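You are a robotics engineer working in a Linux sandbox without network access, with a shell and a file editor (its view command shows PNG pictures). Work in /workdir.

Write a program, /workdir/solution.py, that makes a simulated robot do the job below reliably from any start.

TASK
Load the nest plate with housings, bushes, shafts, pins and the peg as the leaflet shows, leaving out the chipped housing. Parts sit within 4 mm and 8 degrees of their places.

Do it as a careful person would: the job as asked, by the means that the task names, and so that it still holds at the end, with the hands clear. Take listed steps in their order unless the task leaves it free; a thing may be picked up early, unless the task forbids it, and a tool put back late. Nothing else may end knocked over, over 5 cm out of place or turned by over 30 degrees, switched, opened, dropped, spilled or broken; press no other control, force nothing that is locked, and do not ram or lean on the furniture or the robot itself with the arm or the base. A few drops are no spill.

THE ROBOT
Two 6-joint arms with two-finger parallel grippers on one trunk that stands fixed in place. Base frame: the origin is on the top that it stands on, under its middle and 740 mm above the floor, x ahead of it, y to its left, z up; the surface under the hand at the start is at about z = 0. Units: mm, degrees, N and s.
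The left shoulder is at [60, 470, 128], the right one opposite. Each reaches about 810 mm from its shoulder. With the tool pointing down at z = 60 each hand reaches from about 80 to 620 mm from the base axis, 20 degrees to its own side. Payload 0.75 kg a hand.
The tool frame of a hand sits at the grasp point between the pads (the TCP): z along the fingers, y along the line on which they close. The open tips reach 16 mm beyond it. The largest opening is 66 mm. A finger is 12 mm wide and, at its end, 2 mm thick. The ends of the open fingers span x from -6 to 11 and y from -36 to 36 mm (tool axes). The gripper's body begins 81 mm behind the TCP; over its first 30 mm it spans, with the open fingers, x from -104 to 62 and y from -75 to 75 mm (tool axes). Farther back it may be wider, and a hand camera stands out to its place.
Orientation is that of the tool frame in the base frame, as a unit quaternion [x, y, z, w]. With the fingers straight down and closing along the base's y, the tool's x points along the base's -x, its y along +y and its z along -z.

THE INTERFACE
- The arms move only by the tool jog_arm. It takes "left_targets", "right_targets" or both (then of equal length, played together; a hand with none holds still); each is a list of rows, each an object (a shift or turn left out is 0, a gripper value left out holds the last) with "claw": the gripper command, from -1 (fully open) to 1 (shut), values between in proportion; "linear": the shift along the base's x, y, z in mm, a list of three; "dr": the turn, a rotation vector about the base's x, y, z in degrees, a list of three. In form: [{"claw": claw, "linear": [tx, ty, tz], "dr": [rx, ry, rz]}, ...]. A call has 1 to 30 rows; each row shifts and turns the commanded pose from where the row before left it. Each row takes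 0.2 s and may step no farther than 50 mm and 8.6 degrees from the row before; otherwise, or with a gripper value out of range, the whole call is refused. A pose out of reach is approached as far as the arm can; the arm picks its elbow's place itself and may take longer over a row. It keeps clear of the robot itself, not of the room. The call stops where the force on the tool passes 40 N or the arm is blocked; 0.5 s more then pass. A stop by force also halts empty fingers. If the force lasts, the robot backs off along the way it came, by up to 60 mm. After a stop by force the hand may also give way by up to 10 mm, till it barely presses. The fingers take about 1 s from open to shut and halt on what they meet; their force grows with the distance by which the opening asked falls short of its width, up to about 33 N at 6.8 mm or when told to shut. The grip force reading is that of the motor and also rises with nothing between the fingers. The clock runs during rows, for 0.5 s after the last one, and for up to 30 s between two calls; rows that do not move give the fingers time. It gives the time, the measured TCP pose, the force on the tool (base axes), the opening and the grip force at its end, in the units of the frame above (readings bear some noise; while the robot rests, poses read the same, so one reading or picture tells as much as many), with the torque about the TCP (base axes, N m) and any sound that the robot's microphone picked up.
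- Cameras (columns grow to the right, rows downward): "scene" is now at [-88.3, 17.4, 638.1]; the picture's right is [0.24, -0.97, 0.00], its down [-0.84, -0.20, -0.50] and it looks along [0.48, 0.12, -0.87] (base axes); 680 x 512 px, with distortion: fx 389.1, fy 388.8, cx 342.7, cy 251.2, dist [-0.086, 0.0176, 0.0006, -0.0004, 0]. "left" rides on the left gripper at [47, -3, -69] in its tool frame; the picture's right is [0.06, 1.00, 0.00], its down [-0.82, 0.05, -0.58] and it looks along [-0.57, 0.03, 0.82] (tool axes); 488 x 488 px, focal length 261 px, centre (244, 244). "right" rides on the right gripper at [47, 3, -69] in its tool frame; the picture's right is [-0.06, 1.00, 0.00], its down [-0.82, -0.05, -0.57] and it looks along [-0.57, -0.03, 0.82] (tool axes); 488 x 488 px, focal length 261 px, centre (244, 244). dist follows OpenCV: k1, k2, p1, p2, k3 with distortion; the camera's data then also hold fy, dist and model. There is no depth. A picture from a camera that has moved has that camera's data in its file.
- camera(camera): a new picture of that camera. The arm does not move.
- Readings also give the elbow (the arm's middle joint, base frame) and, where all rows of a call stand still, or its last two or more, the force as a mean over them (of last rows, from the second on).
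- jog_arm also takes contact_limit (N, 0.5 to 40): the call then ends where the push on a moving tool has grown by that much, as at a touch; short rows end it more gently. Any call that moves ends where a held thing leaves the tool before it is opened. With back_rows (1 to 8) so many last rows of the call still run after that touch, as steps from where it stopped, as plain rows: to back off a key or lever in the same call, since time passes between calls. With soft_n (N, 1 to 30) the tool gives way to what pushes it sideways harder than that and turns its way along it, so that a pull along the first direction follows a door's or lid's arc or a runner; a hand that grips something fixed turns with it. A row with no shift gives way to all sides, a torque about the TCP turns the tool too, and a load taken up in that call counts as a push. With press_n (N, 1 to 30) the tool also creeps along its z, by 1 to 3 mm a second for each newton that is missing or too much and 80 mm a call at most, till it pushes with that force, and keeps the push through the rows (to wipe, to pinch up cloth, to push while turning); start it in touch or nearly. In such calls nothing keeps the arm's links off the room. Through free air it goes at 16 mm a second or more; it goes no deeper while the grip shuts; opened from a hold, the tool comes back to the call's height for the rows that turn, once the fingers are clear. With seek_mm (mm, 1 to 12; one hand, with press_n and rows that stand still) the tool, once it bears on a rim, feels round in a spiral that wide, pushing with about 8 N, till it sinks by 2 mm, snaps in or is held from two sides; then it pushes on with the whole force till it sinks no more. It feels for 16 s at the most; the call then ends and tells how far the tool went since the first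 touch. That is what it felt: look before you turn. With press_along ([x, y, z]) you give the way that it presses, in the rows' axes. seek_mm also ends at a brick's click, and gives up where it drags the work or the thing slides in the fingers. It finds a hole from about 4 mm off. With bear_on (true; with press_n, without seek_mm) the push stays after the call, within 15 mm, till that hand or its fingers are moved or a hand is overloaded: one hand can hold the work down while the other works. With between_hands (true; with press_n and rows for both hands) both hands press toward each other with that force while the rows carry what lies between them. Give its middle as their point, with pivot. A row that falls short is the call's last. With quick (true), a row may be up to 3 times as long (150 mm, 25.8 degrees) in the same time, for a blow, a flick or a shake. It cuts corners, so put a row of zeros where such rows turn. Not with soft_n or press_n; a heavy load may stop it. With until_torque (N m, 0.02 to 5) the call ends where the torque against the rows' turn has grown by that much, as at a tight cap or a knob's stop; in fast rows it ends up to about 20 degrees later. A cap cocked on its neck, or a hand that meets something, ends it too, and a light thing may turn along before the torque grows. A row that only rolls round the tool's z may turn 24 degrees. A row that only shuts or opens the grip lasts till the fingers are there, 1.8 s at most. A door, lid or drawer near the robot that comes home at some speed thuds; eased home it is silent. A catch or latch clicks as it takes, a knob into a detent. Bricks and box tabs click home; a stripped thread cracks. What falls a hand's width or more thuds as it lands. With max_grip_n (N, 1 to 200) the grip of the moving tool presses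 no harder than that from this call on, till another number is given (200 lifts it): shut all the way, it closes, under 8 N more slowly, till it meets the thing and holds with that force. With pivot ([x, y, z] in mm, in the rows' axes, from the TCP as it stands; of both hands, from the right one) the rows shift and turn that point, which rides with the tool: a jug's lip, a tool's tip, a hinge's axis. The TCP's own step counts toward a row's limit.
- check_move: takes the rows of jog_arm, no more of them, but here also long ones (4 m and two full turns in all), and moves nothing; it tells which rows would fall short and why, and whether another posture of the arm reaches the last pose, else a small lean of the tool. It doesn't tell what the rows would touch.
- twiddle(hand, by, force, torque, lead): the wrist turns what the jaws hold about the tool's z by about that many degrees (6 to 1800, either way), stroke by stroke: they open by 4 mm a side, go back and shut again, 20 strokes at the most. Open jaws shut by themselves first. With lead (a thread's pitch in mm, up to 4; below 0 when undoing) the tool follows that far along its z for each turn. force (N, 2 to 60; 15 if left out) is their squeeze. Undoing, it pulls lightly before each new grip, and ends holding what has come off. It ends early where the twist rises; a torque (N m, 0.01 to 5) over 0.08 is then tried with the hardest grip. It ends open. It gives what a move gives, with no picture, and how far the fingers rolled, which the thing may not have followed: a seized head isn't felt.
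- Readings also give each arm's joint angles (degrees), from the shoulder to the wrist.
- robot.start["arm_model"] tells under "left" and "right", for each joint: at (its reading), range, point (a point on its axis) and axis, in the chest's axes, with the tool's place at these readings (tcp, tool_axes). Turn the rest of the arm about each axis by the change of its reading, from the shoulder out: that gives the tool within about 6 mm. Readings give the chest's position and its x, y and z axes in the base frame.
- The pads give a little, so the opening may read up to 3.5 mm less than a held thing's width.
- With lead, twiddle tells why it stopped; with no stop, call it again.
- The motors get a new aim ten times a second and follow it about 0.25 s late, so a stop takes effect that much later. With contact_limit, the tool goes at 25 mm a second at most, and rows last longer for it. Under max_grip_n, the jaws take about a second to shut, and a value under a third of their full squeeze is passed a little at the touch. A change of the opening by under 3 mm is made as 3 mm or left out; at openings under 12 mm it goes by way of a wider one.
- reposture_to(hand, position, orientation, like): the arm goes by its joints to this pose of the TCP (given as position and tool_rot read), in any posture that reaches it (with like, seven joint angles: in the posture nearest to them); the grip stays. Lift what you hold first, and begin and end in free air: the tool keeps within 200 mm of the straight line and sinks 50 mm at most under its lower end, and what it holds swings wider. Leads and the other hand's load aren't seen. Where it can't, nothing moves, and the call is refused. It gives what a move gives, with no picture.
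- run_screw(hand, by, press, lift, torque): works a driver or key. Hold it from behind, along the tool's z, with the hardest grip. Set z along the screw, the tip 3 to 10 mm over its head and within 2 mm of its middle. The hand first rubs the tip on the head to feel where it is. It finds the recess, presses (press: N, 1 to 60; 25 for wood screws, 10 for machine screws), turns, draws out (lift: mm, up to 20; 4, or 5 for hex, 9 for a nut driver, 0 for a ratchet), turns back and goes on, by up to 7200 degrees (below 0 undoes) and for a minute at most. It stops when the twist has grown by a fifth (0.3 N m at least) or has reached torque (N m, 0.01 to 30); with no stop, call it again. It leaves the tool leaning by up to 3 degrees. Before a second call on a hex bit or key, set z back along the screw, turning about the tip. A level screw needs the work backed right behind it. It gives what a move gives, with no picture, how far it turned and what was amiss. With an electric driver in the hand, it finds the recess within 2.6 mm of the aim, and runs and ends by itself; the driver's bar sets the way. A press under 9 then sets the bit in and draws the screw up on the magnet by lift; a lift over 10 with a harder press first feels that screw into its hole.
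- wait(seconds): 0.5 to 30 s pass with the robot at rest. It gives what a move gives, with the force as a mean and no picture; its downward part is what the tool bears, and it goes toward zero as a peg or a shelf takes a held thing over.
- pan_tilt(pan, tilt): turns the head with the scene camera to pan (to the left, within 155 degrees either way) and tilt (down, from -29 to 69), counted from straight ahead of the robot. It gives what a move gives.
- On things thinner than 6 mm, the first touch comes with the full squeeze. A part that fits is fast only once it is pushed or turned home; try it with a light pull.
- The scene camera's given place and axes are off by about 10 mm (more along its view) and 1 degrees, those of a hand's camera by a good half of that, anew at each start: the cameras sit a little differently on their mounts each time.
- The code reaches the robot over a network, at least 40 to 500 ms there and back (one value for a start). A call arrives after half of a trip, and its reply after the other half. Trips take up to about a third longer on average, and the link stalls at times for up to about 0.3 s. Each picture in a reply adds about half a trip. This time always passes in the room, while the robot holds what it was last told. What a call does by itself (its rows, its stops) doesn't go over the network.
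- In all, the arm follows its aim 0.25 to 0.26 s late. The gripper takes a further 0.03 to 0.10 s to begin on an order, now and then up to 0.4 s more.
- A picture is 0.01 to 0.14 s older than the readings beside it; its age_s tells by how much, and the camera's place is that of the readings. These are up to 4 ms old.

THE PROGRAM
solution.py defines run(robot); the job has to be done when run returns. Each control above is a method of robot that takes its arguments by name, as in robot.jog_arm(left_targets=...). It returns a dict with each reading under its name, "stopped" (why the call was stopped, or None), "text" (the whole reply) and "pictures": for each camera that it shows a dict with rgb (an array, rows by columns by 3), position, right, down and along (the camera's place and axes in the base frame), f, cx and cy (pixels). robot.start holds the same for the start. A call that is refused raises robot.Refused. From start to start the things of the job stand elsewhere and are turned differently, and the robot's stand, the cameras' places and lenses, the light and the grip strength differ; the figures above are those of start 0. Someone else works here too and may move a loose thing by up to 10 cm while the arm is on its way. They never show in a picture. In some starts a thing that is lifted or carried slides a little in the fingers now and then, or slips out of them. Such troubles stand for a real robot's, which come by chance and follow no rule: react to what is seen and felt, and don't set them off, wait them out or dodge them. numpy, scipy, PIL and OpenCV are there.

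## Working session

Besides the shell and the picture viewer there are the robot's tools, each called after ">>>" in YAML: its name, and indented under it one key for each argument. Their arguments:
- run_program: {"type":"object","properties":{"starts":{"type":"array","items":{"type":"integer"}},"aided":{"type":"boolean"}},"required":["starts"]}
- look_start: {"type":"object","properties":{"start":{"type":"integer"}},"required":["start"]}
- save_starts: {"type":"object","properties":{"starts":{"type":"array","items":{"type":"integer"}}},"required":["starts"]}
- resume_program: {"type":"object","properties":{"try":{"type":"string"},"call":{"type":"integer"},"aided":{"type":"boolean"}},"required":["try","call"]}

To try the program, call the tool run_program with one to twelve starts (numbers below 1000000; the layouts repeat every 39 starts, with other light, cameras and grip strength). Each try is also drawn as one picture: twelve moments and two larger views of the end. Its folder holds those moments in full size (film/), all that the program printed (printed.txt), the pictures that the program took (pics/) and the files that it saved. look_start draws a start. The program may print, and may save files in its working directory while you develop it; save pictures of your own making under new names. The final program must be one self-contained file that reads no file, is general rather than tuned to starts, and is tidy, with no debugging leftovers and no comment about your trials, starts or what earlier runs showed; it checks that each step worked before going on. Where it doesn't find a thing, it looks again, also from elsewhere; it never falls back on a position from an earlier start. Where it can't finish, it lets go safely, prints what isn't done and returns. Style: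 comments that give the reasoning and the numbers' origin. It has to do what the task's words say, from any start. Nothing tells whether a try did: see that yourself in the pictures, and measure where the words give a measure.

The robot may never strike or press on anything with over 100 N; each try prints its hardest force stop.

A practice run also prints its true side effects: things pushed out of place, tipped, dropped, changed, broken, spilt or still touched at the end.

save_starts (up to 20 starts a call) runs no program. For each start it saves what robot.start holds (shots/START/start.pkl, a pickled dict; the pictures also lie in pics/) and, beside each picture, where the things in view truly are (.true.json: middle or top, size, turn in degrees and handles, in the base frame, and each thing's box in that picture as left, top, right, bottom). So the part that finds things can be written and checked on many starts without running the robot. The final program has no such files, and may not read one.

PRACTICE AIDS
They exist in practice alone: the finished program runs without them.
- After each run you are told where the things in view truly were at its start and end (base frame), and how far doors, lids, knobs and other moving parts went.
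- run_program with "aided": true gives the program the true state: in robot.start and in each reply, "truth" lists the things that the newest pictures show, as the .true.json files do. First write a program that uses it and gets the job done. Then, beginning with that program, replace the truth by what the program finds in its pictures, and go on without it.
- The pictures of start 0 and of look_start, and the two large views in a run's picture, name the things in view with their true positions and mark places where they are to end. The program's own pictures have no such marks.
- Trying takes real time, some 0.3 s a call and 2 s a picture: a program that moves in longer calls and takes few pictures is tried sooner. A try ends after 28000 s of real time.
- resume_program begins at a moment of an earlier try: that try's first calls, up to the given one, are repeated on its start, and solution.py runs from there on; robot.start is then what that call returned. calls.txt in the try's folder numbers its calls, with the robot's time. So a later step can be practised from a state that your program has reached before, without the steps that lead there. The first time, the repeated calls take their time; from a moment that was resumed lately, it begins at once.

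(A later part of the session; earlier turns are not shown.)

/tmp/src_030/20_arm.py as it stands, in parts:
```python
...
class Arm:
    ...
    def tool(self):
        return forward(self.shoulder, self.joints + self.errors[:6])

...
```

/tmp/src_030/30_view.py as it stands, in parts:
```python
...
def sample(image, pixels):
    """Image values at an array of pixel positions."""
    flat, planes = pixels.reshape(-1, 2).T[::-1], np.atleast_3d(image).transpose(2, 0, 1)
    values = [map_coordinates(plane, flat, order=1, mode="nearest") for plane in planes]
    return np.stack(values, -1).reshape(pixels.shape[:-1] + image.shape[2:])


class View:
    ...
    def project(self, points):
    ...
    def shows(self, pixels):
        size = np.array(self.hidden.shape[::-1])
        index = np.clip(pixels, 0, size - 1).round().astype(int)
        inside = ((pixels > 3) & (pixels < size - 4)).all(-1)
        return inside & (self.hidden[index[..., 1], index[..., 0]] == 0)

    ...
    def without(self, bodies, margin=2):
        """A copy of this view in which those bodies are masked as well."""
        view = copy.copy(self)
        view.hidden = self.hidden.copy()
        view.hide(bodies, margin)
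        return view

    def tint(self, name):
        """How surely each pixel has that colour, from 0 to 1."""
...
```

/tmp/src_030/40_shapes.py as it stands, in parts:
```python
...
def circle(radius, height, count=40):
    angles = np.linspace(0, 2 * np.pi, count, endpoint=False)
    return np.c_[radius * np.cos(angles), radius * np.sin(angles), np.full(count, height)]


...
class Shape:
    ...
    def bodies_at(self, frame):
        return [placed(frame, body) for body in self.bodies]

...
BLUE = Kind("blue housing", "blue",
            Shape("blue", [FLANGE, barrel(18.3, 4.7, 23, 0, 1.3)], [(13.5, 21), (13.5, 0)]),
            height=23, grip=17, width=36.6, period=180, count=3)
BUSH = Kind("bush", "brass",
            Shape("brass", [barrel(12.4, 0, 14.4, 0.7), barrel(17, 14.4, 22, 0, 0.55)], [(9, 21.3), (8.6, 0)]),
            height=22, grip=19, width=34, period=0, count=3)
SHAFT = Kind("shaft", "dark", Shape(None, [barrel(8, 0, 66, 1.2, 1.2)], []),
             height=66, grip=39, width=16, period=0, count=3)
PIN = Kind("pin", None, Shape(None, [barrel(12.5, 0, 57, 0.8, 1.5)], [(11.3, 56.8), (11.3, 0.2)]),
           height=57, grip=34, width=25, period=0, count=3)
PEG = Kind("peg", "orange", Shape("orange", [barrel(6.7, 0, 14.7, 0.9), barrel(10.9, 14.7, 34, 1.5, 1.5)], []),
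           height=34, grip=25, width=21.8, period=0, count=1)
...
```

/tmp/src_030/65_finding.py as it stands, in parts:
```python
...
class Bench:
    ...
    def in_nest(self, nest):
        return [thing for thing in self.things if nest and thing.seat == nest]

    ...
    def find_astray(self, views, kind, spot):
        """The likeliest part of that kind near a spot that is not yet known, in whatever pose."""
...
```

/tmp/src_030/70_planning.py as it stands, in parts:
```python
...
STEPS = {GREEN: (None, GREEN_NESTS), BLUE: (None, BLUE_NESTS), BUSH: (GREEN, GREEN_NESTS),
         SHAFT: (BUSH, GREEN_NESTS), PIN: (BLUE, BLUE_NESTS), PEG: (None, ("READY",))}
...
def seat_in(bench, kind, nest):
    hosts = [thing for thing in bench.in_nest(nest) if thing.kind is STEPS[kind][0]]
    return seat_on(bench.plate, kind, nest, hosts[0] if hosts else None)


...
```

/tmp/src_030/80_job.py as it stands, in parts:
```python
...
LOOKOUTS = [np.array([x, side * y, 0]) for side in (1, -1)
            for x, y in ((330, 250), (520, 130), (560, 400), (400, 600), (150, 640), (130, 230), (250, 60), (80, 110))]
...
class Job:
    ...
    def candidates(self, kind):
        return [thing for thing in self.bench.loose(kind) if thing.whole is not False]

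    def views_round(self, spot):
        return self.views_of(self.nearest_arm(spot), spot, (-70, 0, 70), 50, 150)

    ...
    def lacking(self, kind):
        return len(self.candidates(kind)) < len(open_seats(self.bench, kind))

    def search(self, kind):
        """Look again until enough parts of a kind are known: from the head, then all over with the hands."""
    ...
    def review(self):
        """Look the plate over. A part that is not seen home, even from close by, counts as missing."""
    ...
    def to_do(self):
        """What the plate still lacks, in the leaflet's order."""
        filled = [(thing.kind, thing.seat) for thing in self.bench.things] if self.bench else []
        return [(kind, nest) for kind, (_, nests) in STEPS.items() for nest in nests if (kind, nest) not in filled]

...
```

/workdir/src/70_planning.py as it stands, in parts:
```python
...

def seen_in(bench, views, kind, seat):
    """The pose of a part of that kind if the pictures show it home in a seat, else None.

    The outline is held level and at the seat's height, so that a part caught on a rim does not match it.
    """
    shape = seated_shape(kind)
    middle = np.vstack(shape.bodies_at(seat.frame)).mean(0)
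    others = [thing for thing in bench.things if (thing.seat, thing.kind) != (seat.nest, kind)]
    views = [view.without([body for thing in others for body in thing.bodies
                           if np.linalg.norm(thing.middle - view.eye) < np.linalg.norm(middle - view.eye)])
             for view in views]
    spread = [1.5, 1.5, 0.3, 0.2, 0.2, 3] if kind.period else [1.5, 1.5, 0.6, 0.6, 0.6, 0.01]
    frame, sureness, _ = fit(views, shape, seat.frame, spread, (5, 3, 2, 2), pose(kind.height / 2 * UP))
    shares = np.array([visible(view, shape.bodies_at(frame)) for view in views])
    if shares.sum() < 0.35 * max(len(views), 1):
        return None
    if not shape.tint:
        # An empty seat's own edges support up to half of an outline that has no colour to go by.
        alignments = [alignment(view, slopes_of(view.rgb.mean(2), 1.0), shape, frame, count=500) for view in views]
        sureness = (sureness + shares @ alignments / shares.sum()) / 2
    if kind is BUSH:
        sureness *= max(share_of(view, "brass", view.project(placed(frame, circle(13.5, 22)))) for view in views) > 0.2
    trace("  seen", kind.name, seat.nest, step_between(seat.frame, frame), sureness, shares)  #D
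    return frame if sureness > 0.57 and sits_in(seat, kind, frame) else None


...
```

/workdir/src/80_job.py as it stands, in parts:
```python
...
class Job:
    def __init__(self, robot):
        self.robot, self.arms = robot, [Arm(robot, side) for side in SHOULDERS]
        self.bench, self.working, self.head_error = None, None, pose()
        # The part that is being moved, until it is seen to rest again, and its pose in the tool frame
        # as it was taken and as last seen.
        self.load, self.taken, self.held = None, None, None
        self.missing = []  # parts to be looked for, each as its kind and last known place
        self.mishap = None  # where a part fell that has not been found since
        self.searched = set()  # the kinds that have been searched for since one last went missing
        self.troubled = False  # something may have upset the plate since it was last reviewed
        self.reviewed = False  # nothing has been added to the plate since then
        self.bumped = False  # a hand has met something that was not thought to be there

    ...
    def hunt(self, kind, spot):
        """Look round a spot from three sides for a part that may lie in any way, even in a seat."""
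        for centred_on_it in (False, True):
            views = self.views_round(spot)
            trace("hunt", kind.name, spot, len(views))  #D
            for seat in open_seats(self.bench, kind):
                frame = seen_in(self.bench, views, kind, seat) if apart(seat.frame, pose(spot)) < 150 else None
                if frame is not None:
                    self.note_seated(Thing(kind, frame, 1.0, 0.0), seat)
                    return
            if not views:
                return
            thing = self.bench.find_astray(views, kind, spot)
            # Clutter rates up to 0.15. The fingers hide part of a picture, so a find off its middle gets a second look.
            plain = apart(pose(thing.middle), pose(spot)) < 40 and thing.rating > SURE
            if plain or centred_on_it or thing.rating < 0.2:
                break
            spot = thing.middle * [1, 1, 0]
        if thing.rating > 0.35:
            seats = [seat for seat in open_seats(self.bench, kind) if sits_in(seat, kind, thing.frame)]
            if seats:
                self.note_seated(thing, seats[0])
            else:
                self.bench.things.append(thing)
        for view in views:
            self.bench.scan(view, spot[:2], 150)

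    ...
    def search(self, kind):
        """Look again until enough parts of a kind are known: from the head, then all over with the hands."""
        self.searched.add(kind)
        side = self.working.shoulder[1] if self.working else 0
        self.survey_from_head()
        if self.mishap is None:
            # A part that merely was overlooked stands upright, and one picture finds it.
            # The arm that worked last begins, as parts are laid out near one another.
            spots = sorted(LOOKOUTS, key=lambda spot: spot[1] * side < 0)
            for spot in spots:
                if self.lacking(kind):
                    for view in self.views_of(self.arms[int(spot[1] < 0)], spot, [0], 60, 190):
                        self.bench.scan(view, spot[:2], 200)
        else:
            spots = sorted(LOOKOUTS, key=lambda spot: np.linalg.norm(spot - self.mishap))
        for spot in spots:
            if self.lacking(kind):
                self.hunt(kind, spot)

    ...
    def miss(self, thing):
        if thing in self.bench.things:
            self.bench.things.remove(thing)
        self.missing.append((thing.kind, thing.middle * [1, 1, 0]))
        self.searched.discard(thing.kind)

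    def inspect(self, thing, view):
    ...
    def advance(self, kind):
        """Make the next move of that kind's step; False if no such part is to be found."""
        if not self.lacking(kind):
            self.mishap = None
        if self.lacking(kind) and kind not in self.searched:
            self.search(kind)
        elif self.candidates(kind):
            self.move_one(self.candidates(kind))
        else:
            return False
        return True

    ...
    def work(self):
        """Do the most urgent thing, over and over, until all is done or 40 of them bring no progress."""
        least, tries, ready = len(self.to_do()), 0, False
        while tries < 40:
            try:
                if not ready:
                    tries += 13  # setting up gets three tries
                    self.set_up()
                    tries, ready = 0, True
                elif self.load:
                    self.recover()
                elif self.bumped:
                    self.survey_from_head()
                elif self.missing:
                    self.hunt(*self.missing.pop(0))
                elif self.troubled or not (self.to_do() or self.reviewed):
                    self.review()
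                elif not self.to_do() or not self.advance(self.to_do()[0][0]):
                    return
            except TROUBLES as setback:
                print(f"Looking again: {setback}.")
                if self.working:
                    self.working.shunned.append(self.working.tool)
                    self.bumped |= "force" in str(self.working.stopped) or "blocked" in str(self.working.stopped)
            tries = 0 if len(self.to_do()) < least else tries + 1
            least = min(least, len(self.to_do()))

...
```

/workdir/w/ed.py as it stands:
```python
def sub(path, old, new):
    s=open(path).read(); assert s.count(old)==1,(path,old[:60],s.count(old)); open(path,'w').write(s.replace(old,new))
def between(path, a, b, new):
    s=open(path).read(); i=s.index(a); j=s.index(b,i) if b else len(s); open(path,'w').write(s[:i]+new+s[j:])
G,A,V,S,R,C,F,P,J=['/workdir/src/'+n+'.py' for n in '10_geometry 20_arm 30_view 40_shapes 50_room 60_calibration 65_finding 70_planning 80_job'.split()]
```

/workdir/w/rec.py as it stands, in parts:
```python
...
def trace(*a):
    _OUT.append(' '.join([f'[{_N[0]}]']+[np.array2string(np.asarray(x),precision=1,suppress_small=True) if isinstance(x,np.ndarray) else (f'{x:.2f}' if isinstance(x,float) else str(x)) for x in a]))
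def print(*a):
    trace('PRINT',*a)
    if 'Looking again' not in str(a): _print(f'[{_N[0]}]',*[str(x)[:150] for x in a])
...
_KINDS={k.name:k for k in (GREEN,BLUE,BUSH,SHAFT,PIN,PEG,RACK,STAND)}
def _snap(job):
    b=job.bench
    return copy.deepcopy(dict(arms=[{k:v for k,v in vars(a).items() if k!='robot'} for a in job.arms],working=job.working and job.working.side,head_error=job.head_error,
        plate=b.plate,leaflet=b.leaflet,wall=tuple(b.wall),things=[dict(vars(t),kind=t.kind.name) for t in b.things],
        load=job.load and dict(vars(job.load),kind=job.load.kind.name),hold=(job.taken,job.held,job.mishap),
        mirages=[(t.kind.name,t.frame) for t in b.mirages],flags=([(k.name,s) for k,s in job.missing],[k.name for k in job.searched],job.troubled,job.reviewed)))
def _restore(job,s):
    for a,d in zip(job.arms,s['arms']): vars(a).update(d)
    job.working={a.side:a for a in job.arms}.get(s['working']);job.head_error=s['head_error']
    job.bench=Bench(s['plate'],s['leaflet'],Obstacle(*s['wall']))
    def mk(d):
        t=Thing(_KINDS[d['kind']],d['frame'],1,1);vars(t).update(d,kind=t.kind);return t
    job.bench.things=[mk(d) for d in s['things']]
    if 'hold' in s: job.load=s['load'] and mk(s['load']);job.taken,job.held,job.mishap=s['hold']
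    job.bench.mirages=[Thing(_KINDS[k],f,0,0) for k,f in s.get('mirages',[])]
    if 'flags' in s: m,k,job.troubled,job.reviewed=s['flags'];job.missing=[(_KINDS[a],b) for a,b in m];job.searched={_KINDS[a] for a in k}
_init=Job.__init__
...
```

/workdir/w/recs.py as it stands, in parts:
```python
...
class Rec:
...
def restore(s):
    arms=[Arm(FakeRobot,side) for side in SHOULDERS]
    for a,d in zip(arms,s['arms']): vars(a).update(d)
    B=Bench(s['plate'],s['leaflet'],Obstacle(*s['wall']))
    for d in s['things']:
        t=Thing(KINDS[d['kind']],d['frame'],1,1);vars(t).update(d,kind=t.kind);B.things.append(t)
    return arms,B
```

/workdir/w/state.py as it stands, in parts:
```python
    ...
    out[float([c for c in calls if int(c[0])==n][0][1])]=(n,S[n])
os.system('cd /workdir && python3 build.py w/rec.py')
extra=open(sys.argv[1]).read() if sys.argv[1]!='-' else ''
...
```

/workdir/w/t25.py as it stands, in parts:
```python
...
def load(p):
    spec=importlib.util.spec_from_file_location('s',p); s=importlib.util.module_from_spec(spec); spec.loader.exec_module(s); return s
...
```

```bash
cd /workdir && python3 - <<'E'
exec(open('w/ed.py').read())
sub(P,'''def seen_in(bench, views, kind, seat):''','''def shows_through(views, kind, bodies, seat):
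    """How much of the host's coloured rim is seen where a shaft or pin in its hole would hide it, from 0 to 1."""
    rim = circle((kind.width + seat.host.kind.width) / 4, seat.mouth, 72) + seat.frame[:3, 3] * [1, 1, 0]
    shares = []
    for view in views:
        pixels = view.project(rim)
        behind = view.shows(pixels) & ~view.without(bodies, 0).shows(pixels)
        shares += list(sample(view.tint(seat.host.kind.tint), pixels)[behind])
    return sum(shares) / max(len(shares), 1)


def seen_in(bench, views, kind, seat):''')
sub(P,'''    if kind is BUSH:
        sureness *= max(''','''    if kind in (SHAFT, PIN):
        # Behind an empty hole all of the rim shows. A polished shaft mirrors up to half as much of its bush.
        sureness *= shows_through(views, kind, shape.bodies_at(frame), seat) < 0.75
    elif kind is BUSH:
        sureness *= max(''')
sub(J,'''        self.searched = set()  # the kinds that have been searched for since one last went missing
''','''        self.searches = collections.Counter()  # for each kind, how many there were since one last went missing
''')
sub(J,'''        self.searched.discard(thing.kind)
''','''        self.searches[thing.kind] = 0
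''')
sub(J,'''        self.searched.add(kind)
        side = self.working.shoulder[1] if self.working else 0
''','''        # What glare or a neighbour hid from one search may be plain from 50 mm aside.
        lookouts = [spot + np.array([50, 50, 0]) * (0, 1, -1)[self.searches[kind]] for spot in LOOKOUTS]
        self.searches[kind] += 1
        side = self.working.shoulder[1] if self.working else 0
''')
sub(J,"spots = sorted(LOOKOUTS, key=lambda spot: spot[1] * side < 0)","spots = sorted(lookouts, key=lambda spot: spot[1] * side < 0)")
sub(J,"spots = sorted(LOOKOUTS, key=lambda spot: np.linalg.norm(spot - self.mishap))","spots = sorted(lookouts, key=lambda spot: np.linalg.norm(spot - self.mishap))")
sub(J,'''        if self.lacking(kind) and kind not in self.searched:
''','''        # After one search in vain the parts at hand are seated first, as they may hide the one that is lacking.
        if self.lacking(kind) and self.searches[kind] < (1 if self.candidates(kind) else 3):
''')
sub(J,'''        for centred_on_it in (False, True):
            views = self.views_round(spot)
''','''        thing = None
        for centred_on_it in (False, True):
            views = self.views_round(spot)
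''')
sub(J,'''            thing = self.bench.find_astray(views, kind, spot)
''','''            earlier, thing = thing, self.bench.find_astray(views, kind, spot)
            if earlier and np.linalg.norm(earlier.middle - thing.middle) < 15 and earlier.rating > thing.rating:
                thing = earlier  # both looks show the same part, and the first shows it better
''')
sub(J,'''                elif self.troubled or not (self.to_do() or self.reviewed):
                    self.review()
''','''                elif self.troubled or (not self.reviewed and all(kind is PEG for kind, _ in self.to_do())):
                    self.review()  # the peg declares the plate ready, so that is looked over before as well as after
''')
sub('w/rec.py',"[k.name for k in job.searched]","{k.name:n for k,n in job.searches.items()}")
sub('w/rec.py',"job.searched={_KINDS[a] for a in k}","job.searches=collections.Counter({_KINDS[a]:(k[a] if isinstance(k,dict) else 1) for a in k})")
E
cat w/dev.py | head -30; cat build.py
cat > w/t28.py <<'E'
exec(open('/workdir/w/recs.py').read())
import re, os
from multiprocessing import Pool
def one(d):
    name=os.path.basename(d);R=Rec(name);S=pickle.load(open(d+'/states.pkl','rb'));out=[]
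    tr=open(d+'/trace.txt').read()
    revs=[int(x) for x in re.findall(r'\[(\d+)\] review 3',tr)]
    ns=sorted(R.views)
    jobs=[]
    for n,st in S.items():
        if st['load']: continue
        if n in R.views and n not in revs and re.search(rf'\[{n}\]   seen .*\[1\.\]\n\[{n}\] [a-z]',tr): jobs.append((st,[n],True))
        if n in revs: jobs.append((st,[m for m in ns if m<=n][-3:],False))
    global shows_through
    if not hasattr(one,'f'): one.f=shows_through
    last=[None]
    def st_(*a): last[0]=one.f(*a);return last[0]
    shows_through=st_
    for st,ms,single in jobs:
        arms,B=restore(st)
        if not any(t.seat and t.kind in (BLUE,BUSH) for t in B.things): continue
        views=[R.view(m) for m in ms]
        for kind in (SHAFT,PIN):
            for nest in STEPS[kind][1]:
                seat=seat_in(B,kind,nest)
                if not seat.host: continue
                if single and np.linalg.norm(views[0].tool[:2,3]-seat.frame[:2,3])>25: continue
                full=any(t.kind is kind for t in B.in_nest(nest))
                last[0]=np.nan
                r=seen_in(B,views,kind,seat)
                out.append((name,ms[-1],kind.name,nest,full,single,r is not None,last[0]))
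    return out
if __name__=='__main__':
    ds=sorted(sum([glob.glob(f'/workdir/runs/{r}_start*') for r in sys.argv[1:]],[]))
    R=sum(Pool(2).map(one,ds,1),[])
    for kind in ('shaft','pin'):
        for full in (True,False):
            a=np.array([x[7] for x in R if x[2]==kind and x[4]==full]);print(kind,full,len(a),np.nanpercentile(a,[0,2,50,98,100]).round(2))
    for x in R:
        if x[4]!=x[6]: print(x)
E
python3 build.py && OMP_NUM_THREADS=1 python3 w/t28.py 026 027 028 030 2>&1 | grep -v '^ *seen' | tail -40
```

```text
import sys,pickle,glob
src=''.join(open(p).read() for p in sorted(glob.glob('/workdir/src/*.py')))
exec(compile(src,'src','exec'))
np.set_printoptions(precision=2,suppress=True,linewidth=200)
def draw(view,shape,frame,sc=3,pad=25,im=None):
    P,N,K=shape.edges(view,frame); uv=view.project(placed(frame,P)); ok=view.shows(uv)
    lo=np.clip(uv.min(0)-pad,0,None).astype(int); hi=np.minimum(uv.max(0)+pad,view.rgb.shape[1::-1]).astype(int)
    im=np.clip(view.rgb[lo[1]:hi[1],lo[0]:hi[0],::-1],0,255).astype(np.uint8)
    if im.size==0: return np.zeros((10,10,3),np.uint8)
    if sc>20: sc=sc/max(im.shape[:2])
    im=cv2.resize(im,None,fx=sc,fy=sc,interpolation=cv2.INTER_CUBIC)
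    for u,o in zip((uv-lo+.5)*sc-.5,ok): cv2.circle(im,tuple(u.round().astype(int).tolist()),1,(0,0,255) if o else (255,255,0),-1)
    return im[::-1,::-1].copy() if view.rgb.shape[0]==view.rgb.shape[1] else im
def tile(ims,cols,out='/workdir/w/a.jpg',labels=None):
    H=max(i.shape[0] for i in ims);W=max(i.shape[1] for i in ims)
    ims=[cv2.copyMakeBorder(i,0,H-i.shape[0],0,W-i.shape[1],0) for i in ims]
    if labels:
        for i,l in zip(ims,labels): cv2.putText(i,str(l),(3,14),0,.45,(0,255,255),1)
    while len(ims)%cols: ims.append(ims[0]*0)
    cv2.imwrite(out,np.vstack([np.hstack(ims[i:i+cols]) for i in range(0,len(ims),cols)]),[1,92])
class FakeRobot:
    start=pickle.load(open('/workdir/shots/0/start.pkl','rb'))
def hand_view(D,h):
    side,tag,q,w,p,truth=h;a=Arm(FakeRobot,side);a.errors=D['errors'][side];a.joints=q
    v=View(p,a.camera_at(q,a.errors));v.hide([placed(a.tool,b) for b in finger_bodies(w)]);v.tool=a.tool;return v
def truth_kind(t):
    n=t['name']
    if 'housing' in n: return GREEN if t['size'][2]<21.5 else BLUE
    return {'flanged bush':BUSH,'steel shaft':SHAFT,'thick pin':PIN,'ready peg':PEG,'pin stand':RACK,'peg stand':STAND}.get(n)
def truth_frame(t): return standing(*t['centre'][:2],t['foot_top_z'][0],t['yaw'])
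import sys,glob
parts=sorted(glob.glob('/workdir/src/*.py'))+sys.argv[1:]
text=''.join(open(p).read() for p in parts).rstrip()+'\n'
if not sys.argv[1:]: text=''.join(l for l in text.splitlines(True) if not l.rstrip().endswith('#D'))
open('/workdir/solution.py','w').write(text)
shaft True 186 [0.03 0.05 0.25 0.49 1.  ]
shaft False 187 [1. 1. 1. 1. 1.]
pin True 162 [0.   0.01 0.07 0.17 0.2 ]
pin False 263 [0.4  0.84 1.   1.   1.  ]
('030_start318', 367, 'shaft', 'A3', True, True, False, np.float32(1.0))
```

```bash
cd /workdir && grep -n "def hunt" -A 62 src/80_job.py; python3 w/sm.py 030 2>&1 | grep -A 25 start403 | head -60
```

```text
173:    def hunt(self, kind, spot):
174-        """Look round a spot from three sides for a part that may lie in any way, even in a seat."""
175-        thing = None
176-        for centred_on_it in (False, True):
177-            views = self.views_round(spot)
178-            trace("hunt", kind.name, spot, len(views))  #D
179-            for seat in open_seats(self.bench, kind):
180-                frame = seen_in(self.bench, views, kind, seat) if apart(seat.frame, pose(spot)) < 150 else None
181-                if frame is not None:
182-                    self.note_seated(Thing(kind, frame, 1.0, 0.0), seat)
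183-                    return
184-            if not views:
185-                return
186-            earlier, thing = thing, self.bench.find_astray(views, kind, spot)
187-            if earlier and np.linalg.norm(earlier.middle - thing.middle) < 15 and earlier.rating > thing.rating:
188-                thing = earlier  # both looks show the same part, and the first shows it better
189-            # Clutter rates up to 0.15. The fingers hide part of a picture, so a find off its middle gets a second look.
190-            plain = apart(pose(thing.middle), pose(spot)) < 40 and thing.rating > SURE
191-            if plain or centred_on_it or thing.rating < 0.2:
192-                break
193-            spot = thing.middle * [1, 1, 0]
194-        if thing.rating > 0.35:
195-            seats = [seat for seat in open_seats(self.bench, kind) if sits_in(seat, kind, thing.frame)]
196-            if seats:
197-                self.note_seated(thing, seats[0])
198-            else:
199-                self.bench.things.append(thing)
200-        for view in views:
201-            self.bench.scan(view, spot[:2], 150)
202-
203-    def lacking(self, kind):
204-        return len(self.candidates(kind)) < len(open_seats(self.bench, kind))
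205-
206-    def search(self, kind):
207-        """Look again until enough parts of a kind are known: from the head, then all over with the hands."""
208-        # What glare or a neighbour hid from one search may be plain from 50 mm aside.
209-        lookouts = [spot + np.array([50, 50, 0]) * (0, 1, -1)[self.searches[kind]] for spot in LOOKOUTS]
210-        self.searches[kind] += 1
211-        side = self.working.shoulder[1] if self.working else 0
212-        self.survey_from_head()
213-        if self.mishap is None:
214-            # A part that merely was overlooked stands upright, and one picture finds it.
215-            # The arm that worked last begins, as parts are laid out near one another.
216-            spots = sorted(lookouts, key=lambda spot: spot[1] * side < 0)
217-            for spot in spots:
218-                if self.lacking(kind):
219-                    for view in self.views_of(self.arms[int(spot[1] < 0)], spot, [0], 60, 190):
220-                        self.bench.scan(view, spot[:2], 200)
221-        else:
222-            spots = sorted(lookouts, key=lambda spot: np.linalg.norm(spot - self.mishap))
223-        for spot in spots:
224-            if self.lacking(kind):
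225-                self.hunt(kind, spot)
226-
227-    def unseen(self, stack, views):
228-        """Measure a nest's parts anew, from the bottom up; returns those that are not seen home."""
229-        lost = []
230-        for thing in stack:
231-            seat = seat_in(self.bench, thing.kind, thing.seat)
232-            # A shaft hides most of its bush, which cannot go anywhere without it.
233-            covered = thing.kind is BUSH and thing is not stack[-1]
234-            frame = seat.frame if covered else seen_in(self.bench, views, thing.kind, seat)
235-            if frame is None:
== 030_start403
47 DROP green housing [283.1 128.7 46.2] 0.00
61 review 3
63 * a chipped housing stays where it is.
259 DROP shaft [371.6 44.7 93.9] 0.00
267 found [364.9 41.4 49.3] lean 89.64 0.85
274 review 3
280 righting shaft 2.45 right [566.7 60.5 54.5 155.2 -40.4] [396.5 77. 64.4 133. 50.]
299 set down [0.1 0.4 0.] 0.22 0.71
388 DROP pin [328.4 -5.2 92.7] 0.00
  (1 empty hunts)
403 review 3
416 found [245. -175.1 14.2] lean 86.39 0.71
422 found [243.7 -176.1 12.8] lean 89.38 0.32
464 set down [-0.8 -0.6 0.2] 0.25 0.90
== 030_start406
36 * a chipped housing stays where it is.
90 * a green housing has gone from under the hand.
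97 found [467.7 -48.6 10.] lean 0.00 0.86
103 found [467.5 -48.1 10.] lean 0.00 0.83
109 review 3
200 * a bush may be standing on its head.
206 found [160.6 -285.9 12.2] lean 5.97 0.89
216 DROP bush [158.6 -288.6 92.9] 0.00
224 found [142.7 -291. 15.1] lean 71.76 0.92
230 review 3
```

```bash
cd /workdir && cat w/state.py; grep -n "^\[\(38[5-9]\|39.\|4[0-6].\)\]" runs/030_start403/trace.txt | cut -c1-170 | head -70
```

```text
# python3 w/state.py extra.py|- RUN:CALL ...: solution.py that goes on from those states (for resume_program)
import sys,pickle,glob,os,base64
out={}
for a in sys.argv[2:]:
    r,n=a.split(':');n=int(n)
    d=glob.glob(f'/workdir/runs/{r}*')[0]
    S=pickle.load(open(d+'/states.pkl','rb'));assert n in S,sorted(S)
    calls=[l.split() for l in open(d+'/calls.txt') if l.split() and l.split()[0].isdigit()]
    out[float([c for c in calls if int(c[0])==n][0][1])]=(n,S[n])
os.system('cd /workdir && python3 build.py w/rec.py')
extra=open(sys.argv[1]).read() if sys.argv[1]!='-' else ''
open('/workdir/solution.py','a').write(f'''
import base64
_S=pickle.loads(base64.b64decode({base64.b64encode(pickle.dumps(out))!r}))
def _su(job):
    t=job.robot.start.get("t");n,s=_S[min(_S,key=lambda k:abs(k-t)) if t else list(_S)[0]]
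    _N[0]=n;_restore(job,s)
Job.set_up=_su
_note=Arm.note
def _n(self,r):
    if self.side+"_width" in r: _note(self,r)
    else: self.joints=np.zeros(6)
Arm.note=_n
'''+extra)
print(list(out))
245:[388] DROP pin [328.4  -5.2  92.7] 0.00
246:[388] PRINT Looking again: injected drop.
247:[396] hunt pin [328.4  -5.2   0. ] 3
248:[396]   seen pin A2 [-1.5  1.2 -0.3 -0.  -0.1  0. ] 0.36 [0.  1.  0.2]
249:[396]   seen pin B3 [ 0.1  0.8 -1.8  0.4  0.4  0. ] 0.35 [1. 1. 1.]
250:[396]   found [273.6  50.6  37.2] lean 65.01 0.01 cpu 11.68
251:[403] review 3
252:[403]   seen green housing A1 [-0.8  0.3  0.1  0.1  0.  -0.1] 0.96 [0.4 0.5 0.3]
253:[403]   seen shaft A1 [-2.1  1.7 -0.7  1.6  1.4 -0. ] 0.84 [0.6 1.  0.9]
254:[403]   seen blue housing A2 [ 0.8 -0.7 -0.2  0.   0.1 -0.4] 0.86 [1.  0.9 1. ]
255:[403]   seen green housing A3 [-0.2 -1.3  0.6  0.1 -0.1 -0.1] 0.94 [0.4 0.4 0.3]
256:[403]   seen shaft A3 [-0.5  0.2 -1.1  0.8 -0.5 -0. ] 0.75 [1.  1.  0.7]
257:[403]   seen blue housing B1 [-1.  -0.5 -0.2  0.   0.1 -0.2] 0.83 [1.  0.8 0.5]
258:[403]   seen green housing B2 [ 0.9  0.4 -0.  -0.  -0.1  0.2] 0.98 [0.4 0.6 0.5]
259:[403]   seen shaft B2 [ 2.3 -0.3 -1.5 -0.4 -1.8  0. ] 0.77 [0.8 1.  1. ]
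260:[403]   seen blue housing B3 [ 0.9 -0.4 -0.1  0.   0.1  0.7] 0.93 [1.  0.6 1. ]
261:[406] leaflet [563.   72.8] 0.37 0.79
262:[416] hunt pin [250 -60   0] 3
263:[416]   seen pin B3 [-1.2  0.8 -0.4  0.1 -0.3 -0. ] 0.38 [0.  1.  0.5]
264:[416]   found [ 245.  -175.1   14.2] lean 86.39 0.71 cpu 10.56
265:[422] hunt pin [ 245.  -175.1    0. ] 3
266:[422]   found [ 243.7 -176.1   12.8] lean 89.38 0.32 cpu 11.15
267:[422] pin right [ 223.9 -190.4] -> B3
268:[424]   plan 1.45 [325.8  59.5  43.6   0.5  15. ] [561.8  66.4  57.8   9.   15. ]
269:[426]   close look [-0.1  0.   0. ] 0.84
270:[428]   descend 2 [0.5 1.3 1.1]
271:[429]   grasp miss [ 0.1 -0.4  0.4]
272:[430]   width 23.60
273:[434]   held [ 0.  -0.1  0.6 -0.6  0.2  0. ] 0.95 87
274:[434]   host [ 0.4 -0.8  0. ] 0.94 118
275:[436]   held [-0.3 -0.   0.9 -0.6  0.1 -0.2] 0.91 87
276:[436]   host [ 0.4 -0.3  0. ] 0.74 111
277:[438]   held [-0.3 -0.   0.9 -0.6  0.  -0.2] 0.87 87
278:[438]   host [-0.  0.  0.] 0.71 106
279:[439]   descend 1 [-0.1  0.3  0.5]
280:[440]   plunge [-0.3  0.3  0.8]
281:[441]   plunge [ 1.1  0.  -2.1]
282:[442]   plunge [0.6 0.5 1.4]
283:[446]   host [ 0.5 -0.2  0. ] 0.77 86
284:[446]   seen pin B3 [ 0.2  0.3  0.2 -0.3  0.6 -0. ] 0.86 [1.]
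285:[446] pin right [508.6 -36. ] -> [170.   0.]
286:[448]   plan 5.73 [623.   44.   44.6   1.   30. ] [482.4  76.8  44.6  -1.8  30. ]
287:[450]   close look [0.2 0.1 0.3] 0.64
288:[451]   descend 1 [-1.2  0.8 -1. ]
289:[452]   grasp miss [-1.   0.9 -0.7]
290:[453]   width 23.80
291:[458]   held [-1.  -0.1  0.9  0.1  0.  -0.1] 0.91 98
292:[464]   set down [-0.8 -0.6  0.2] 0.25 0.90
293:[464] pin left [170.5   0.1] -> A2
294:[467]   plan 0.01 [487.  -76.7  42.    1.9   0. ] [466.1 -47.7  56.2   3.    0. ]
295:[469]   close look [ 0.4  1.2 -0. ] 0.49
```

```bash
cd /workdir && python3 -c "
import pickle;print(sorted(pickle.load(open('runs/030_start403/states.pkl','rb'))))" && python3 w/state.py - 030_start403:403; ls runs | tail -3
```

```text
[34, 47, 55, 61, 63, 87, 108, 133, 155, 176, 199, 225, 247, 259, 267, 280, 299, 324, 352, 377, 388, 396, 403, 422, 446, 464, 491]
[732.1]
030_start321
030_start403
030_start406
```

>>> resume_program:
  try: "030_start403"
  call: 403

```text
start 403: the program ran to its end; ended at 1128 s after 188 calls; force stops 0; side effects: none; picture: runs/031_start403/film.png
truly, at the start (base frame, mm): printed housing middle [314.0, 335.0, 10.0], turned -111.0 degrees; printed housing middle [148.0, 249.0, 12.0], turned -29.0 degrees; flanged bush middle [177.0, 8.0, 11.0], turned 103.0 degrees; steel shaft middle [364.0, -128.0, 38.0], turned -85.0 degrees; thick pin middle [505.0, -37.0, 29.0], turned -65.0 degrees; printed housing middle [601.0, 397.0, 10.0], turned -15.0 degrees; printed housing middle [382.0, 466.0, 12.0], turned 37.0 degrees; flanged bush middle [642.0, -224.0, 11.0], turned 38.0 degrees; steel shaft middle [368.0, -184.0, 38.0], turned -85.0 degrees; thick pin middle [411.0, -383.0, 29.0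], turned -64.0 degrees; printed housing middle [473.0, 514.0, 10.0], turned -9.0 degrees; printed housing middle [464.0, 132.0, 12.0], turned 45.0 degrees; flanged bush middle [86.0, -66.0, 11.0], turned -165.0 degrees; steel shaft middle [373.0, -240.0, 38.0], turned -85.0 degrees; thick pin middle [224.0, -188.0, 29.0], turned -85.0 degrees; ready peg middle [228.0, -115.0, 17.0], turned -113.0 degrees
truly, at the end (base frame, mm): printed housing middle [367.0, 211.0, 24.0], turned -90.0 degrees; printed housing middle [283.0, 211.0, 26.0], turned -90.0 degrees; flanged bush middle [367.0, 210.0, 31.0], turned 134.0 degrees; steel shaft middle [282.0, 128.0, 47.0], turned -55.0 degrees; thick pin middle [369.0, 127.0, 43.0], turned -4.0 degrees; printed housing middle [369.0, 41.0, 24.0], turned -90.0 degrees; printed housing middle [283.0, 43.0, 26.0], turned -90.0 degrees; flanged bush middle [370.0, 41.0, 31.0], turned 68.0 degrees; steel shaft middle [368.0, 210.0, 47.0], turned 19.0 degrees; thick pin middle [283.0, 210.0, 43.0], turned -137.0 degrees; printed housing middle [282.0, 128.0, 24.0], turned -90.0 degrees; printed housing middle [369.0, 128.0, 26.0], turned 90.0 degrees; flanged bush middle [282.0, 128.0, 31.0], turned -134.0 degrees; steel shaft middle [370.0, 41.0, 47.0], turned -25.0 degrees; thick pin middle [283.0, 43.0, 43.0], turned -72.0 degrees; ready peg middle [368.0, -32.0, 35.0], turned -113.0 degrees
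[591] The plate is loaded.
```

```bash
cd /workdir && cp -r src /tmp/src_031 && python3 build.py w/rec.py w/drop.py
```

```text
(no output)
```

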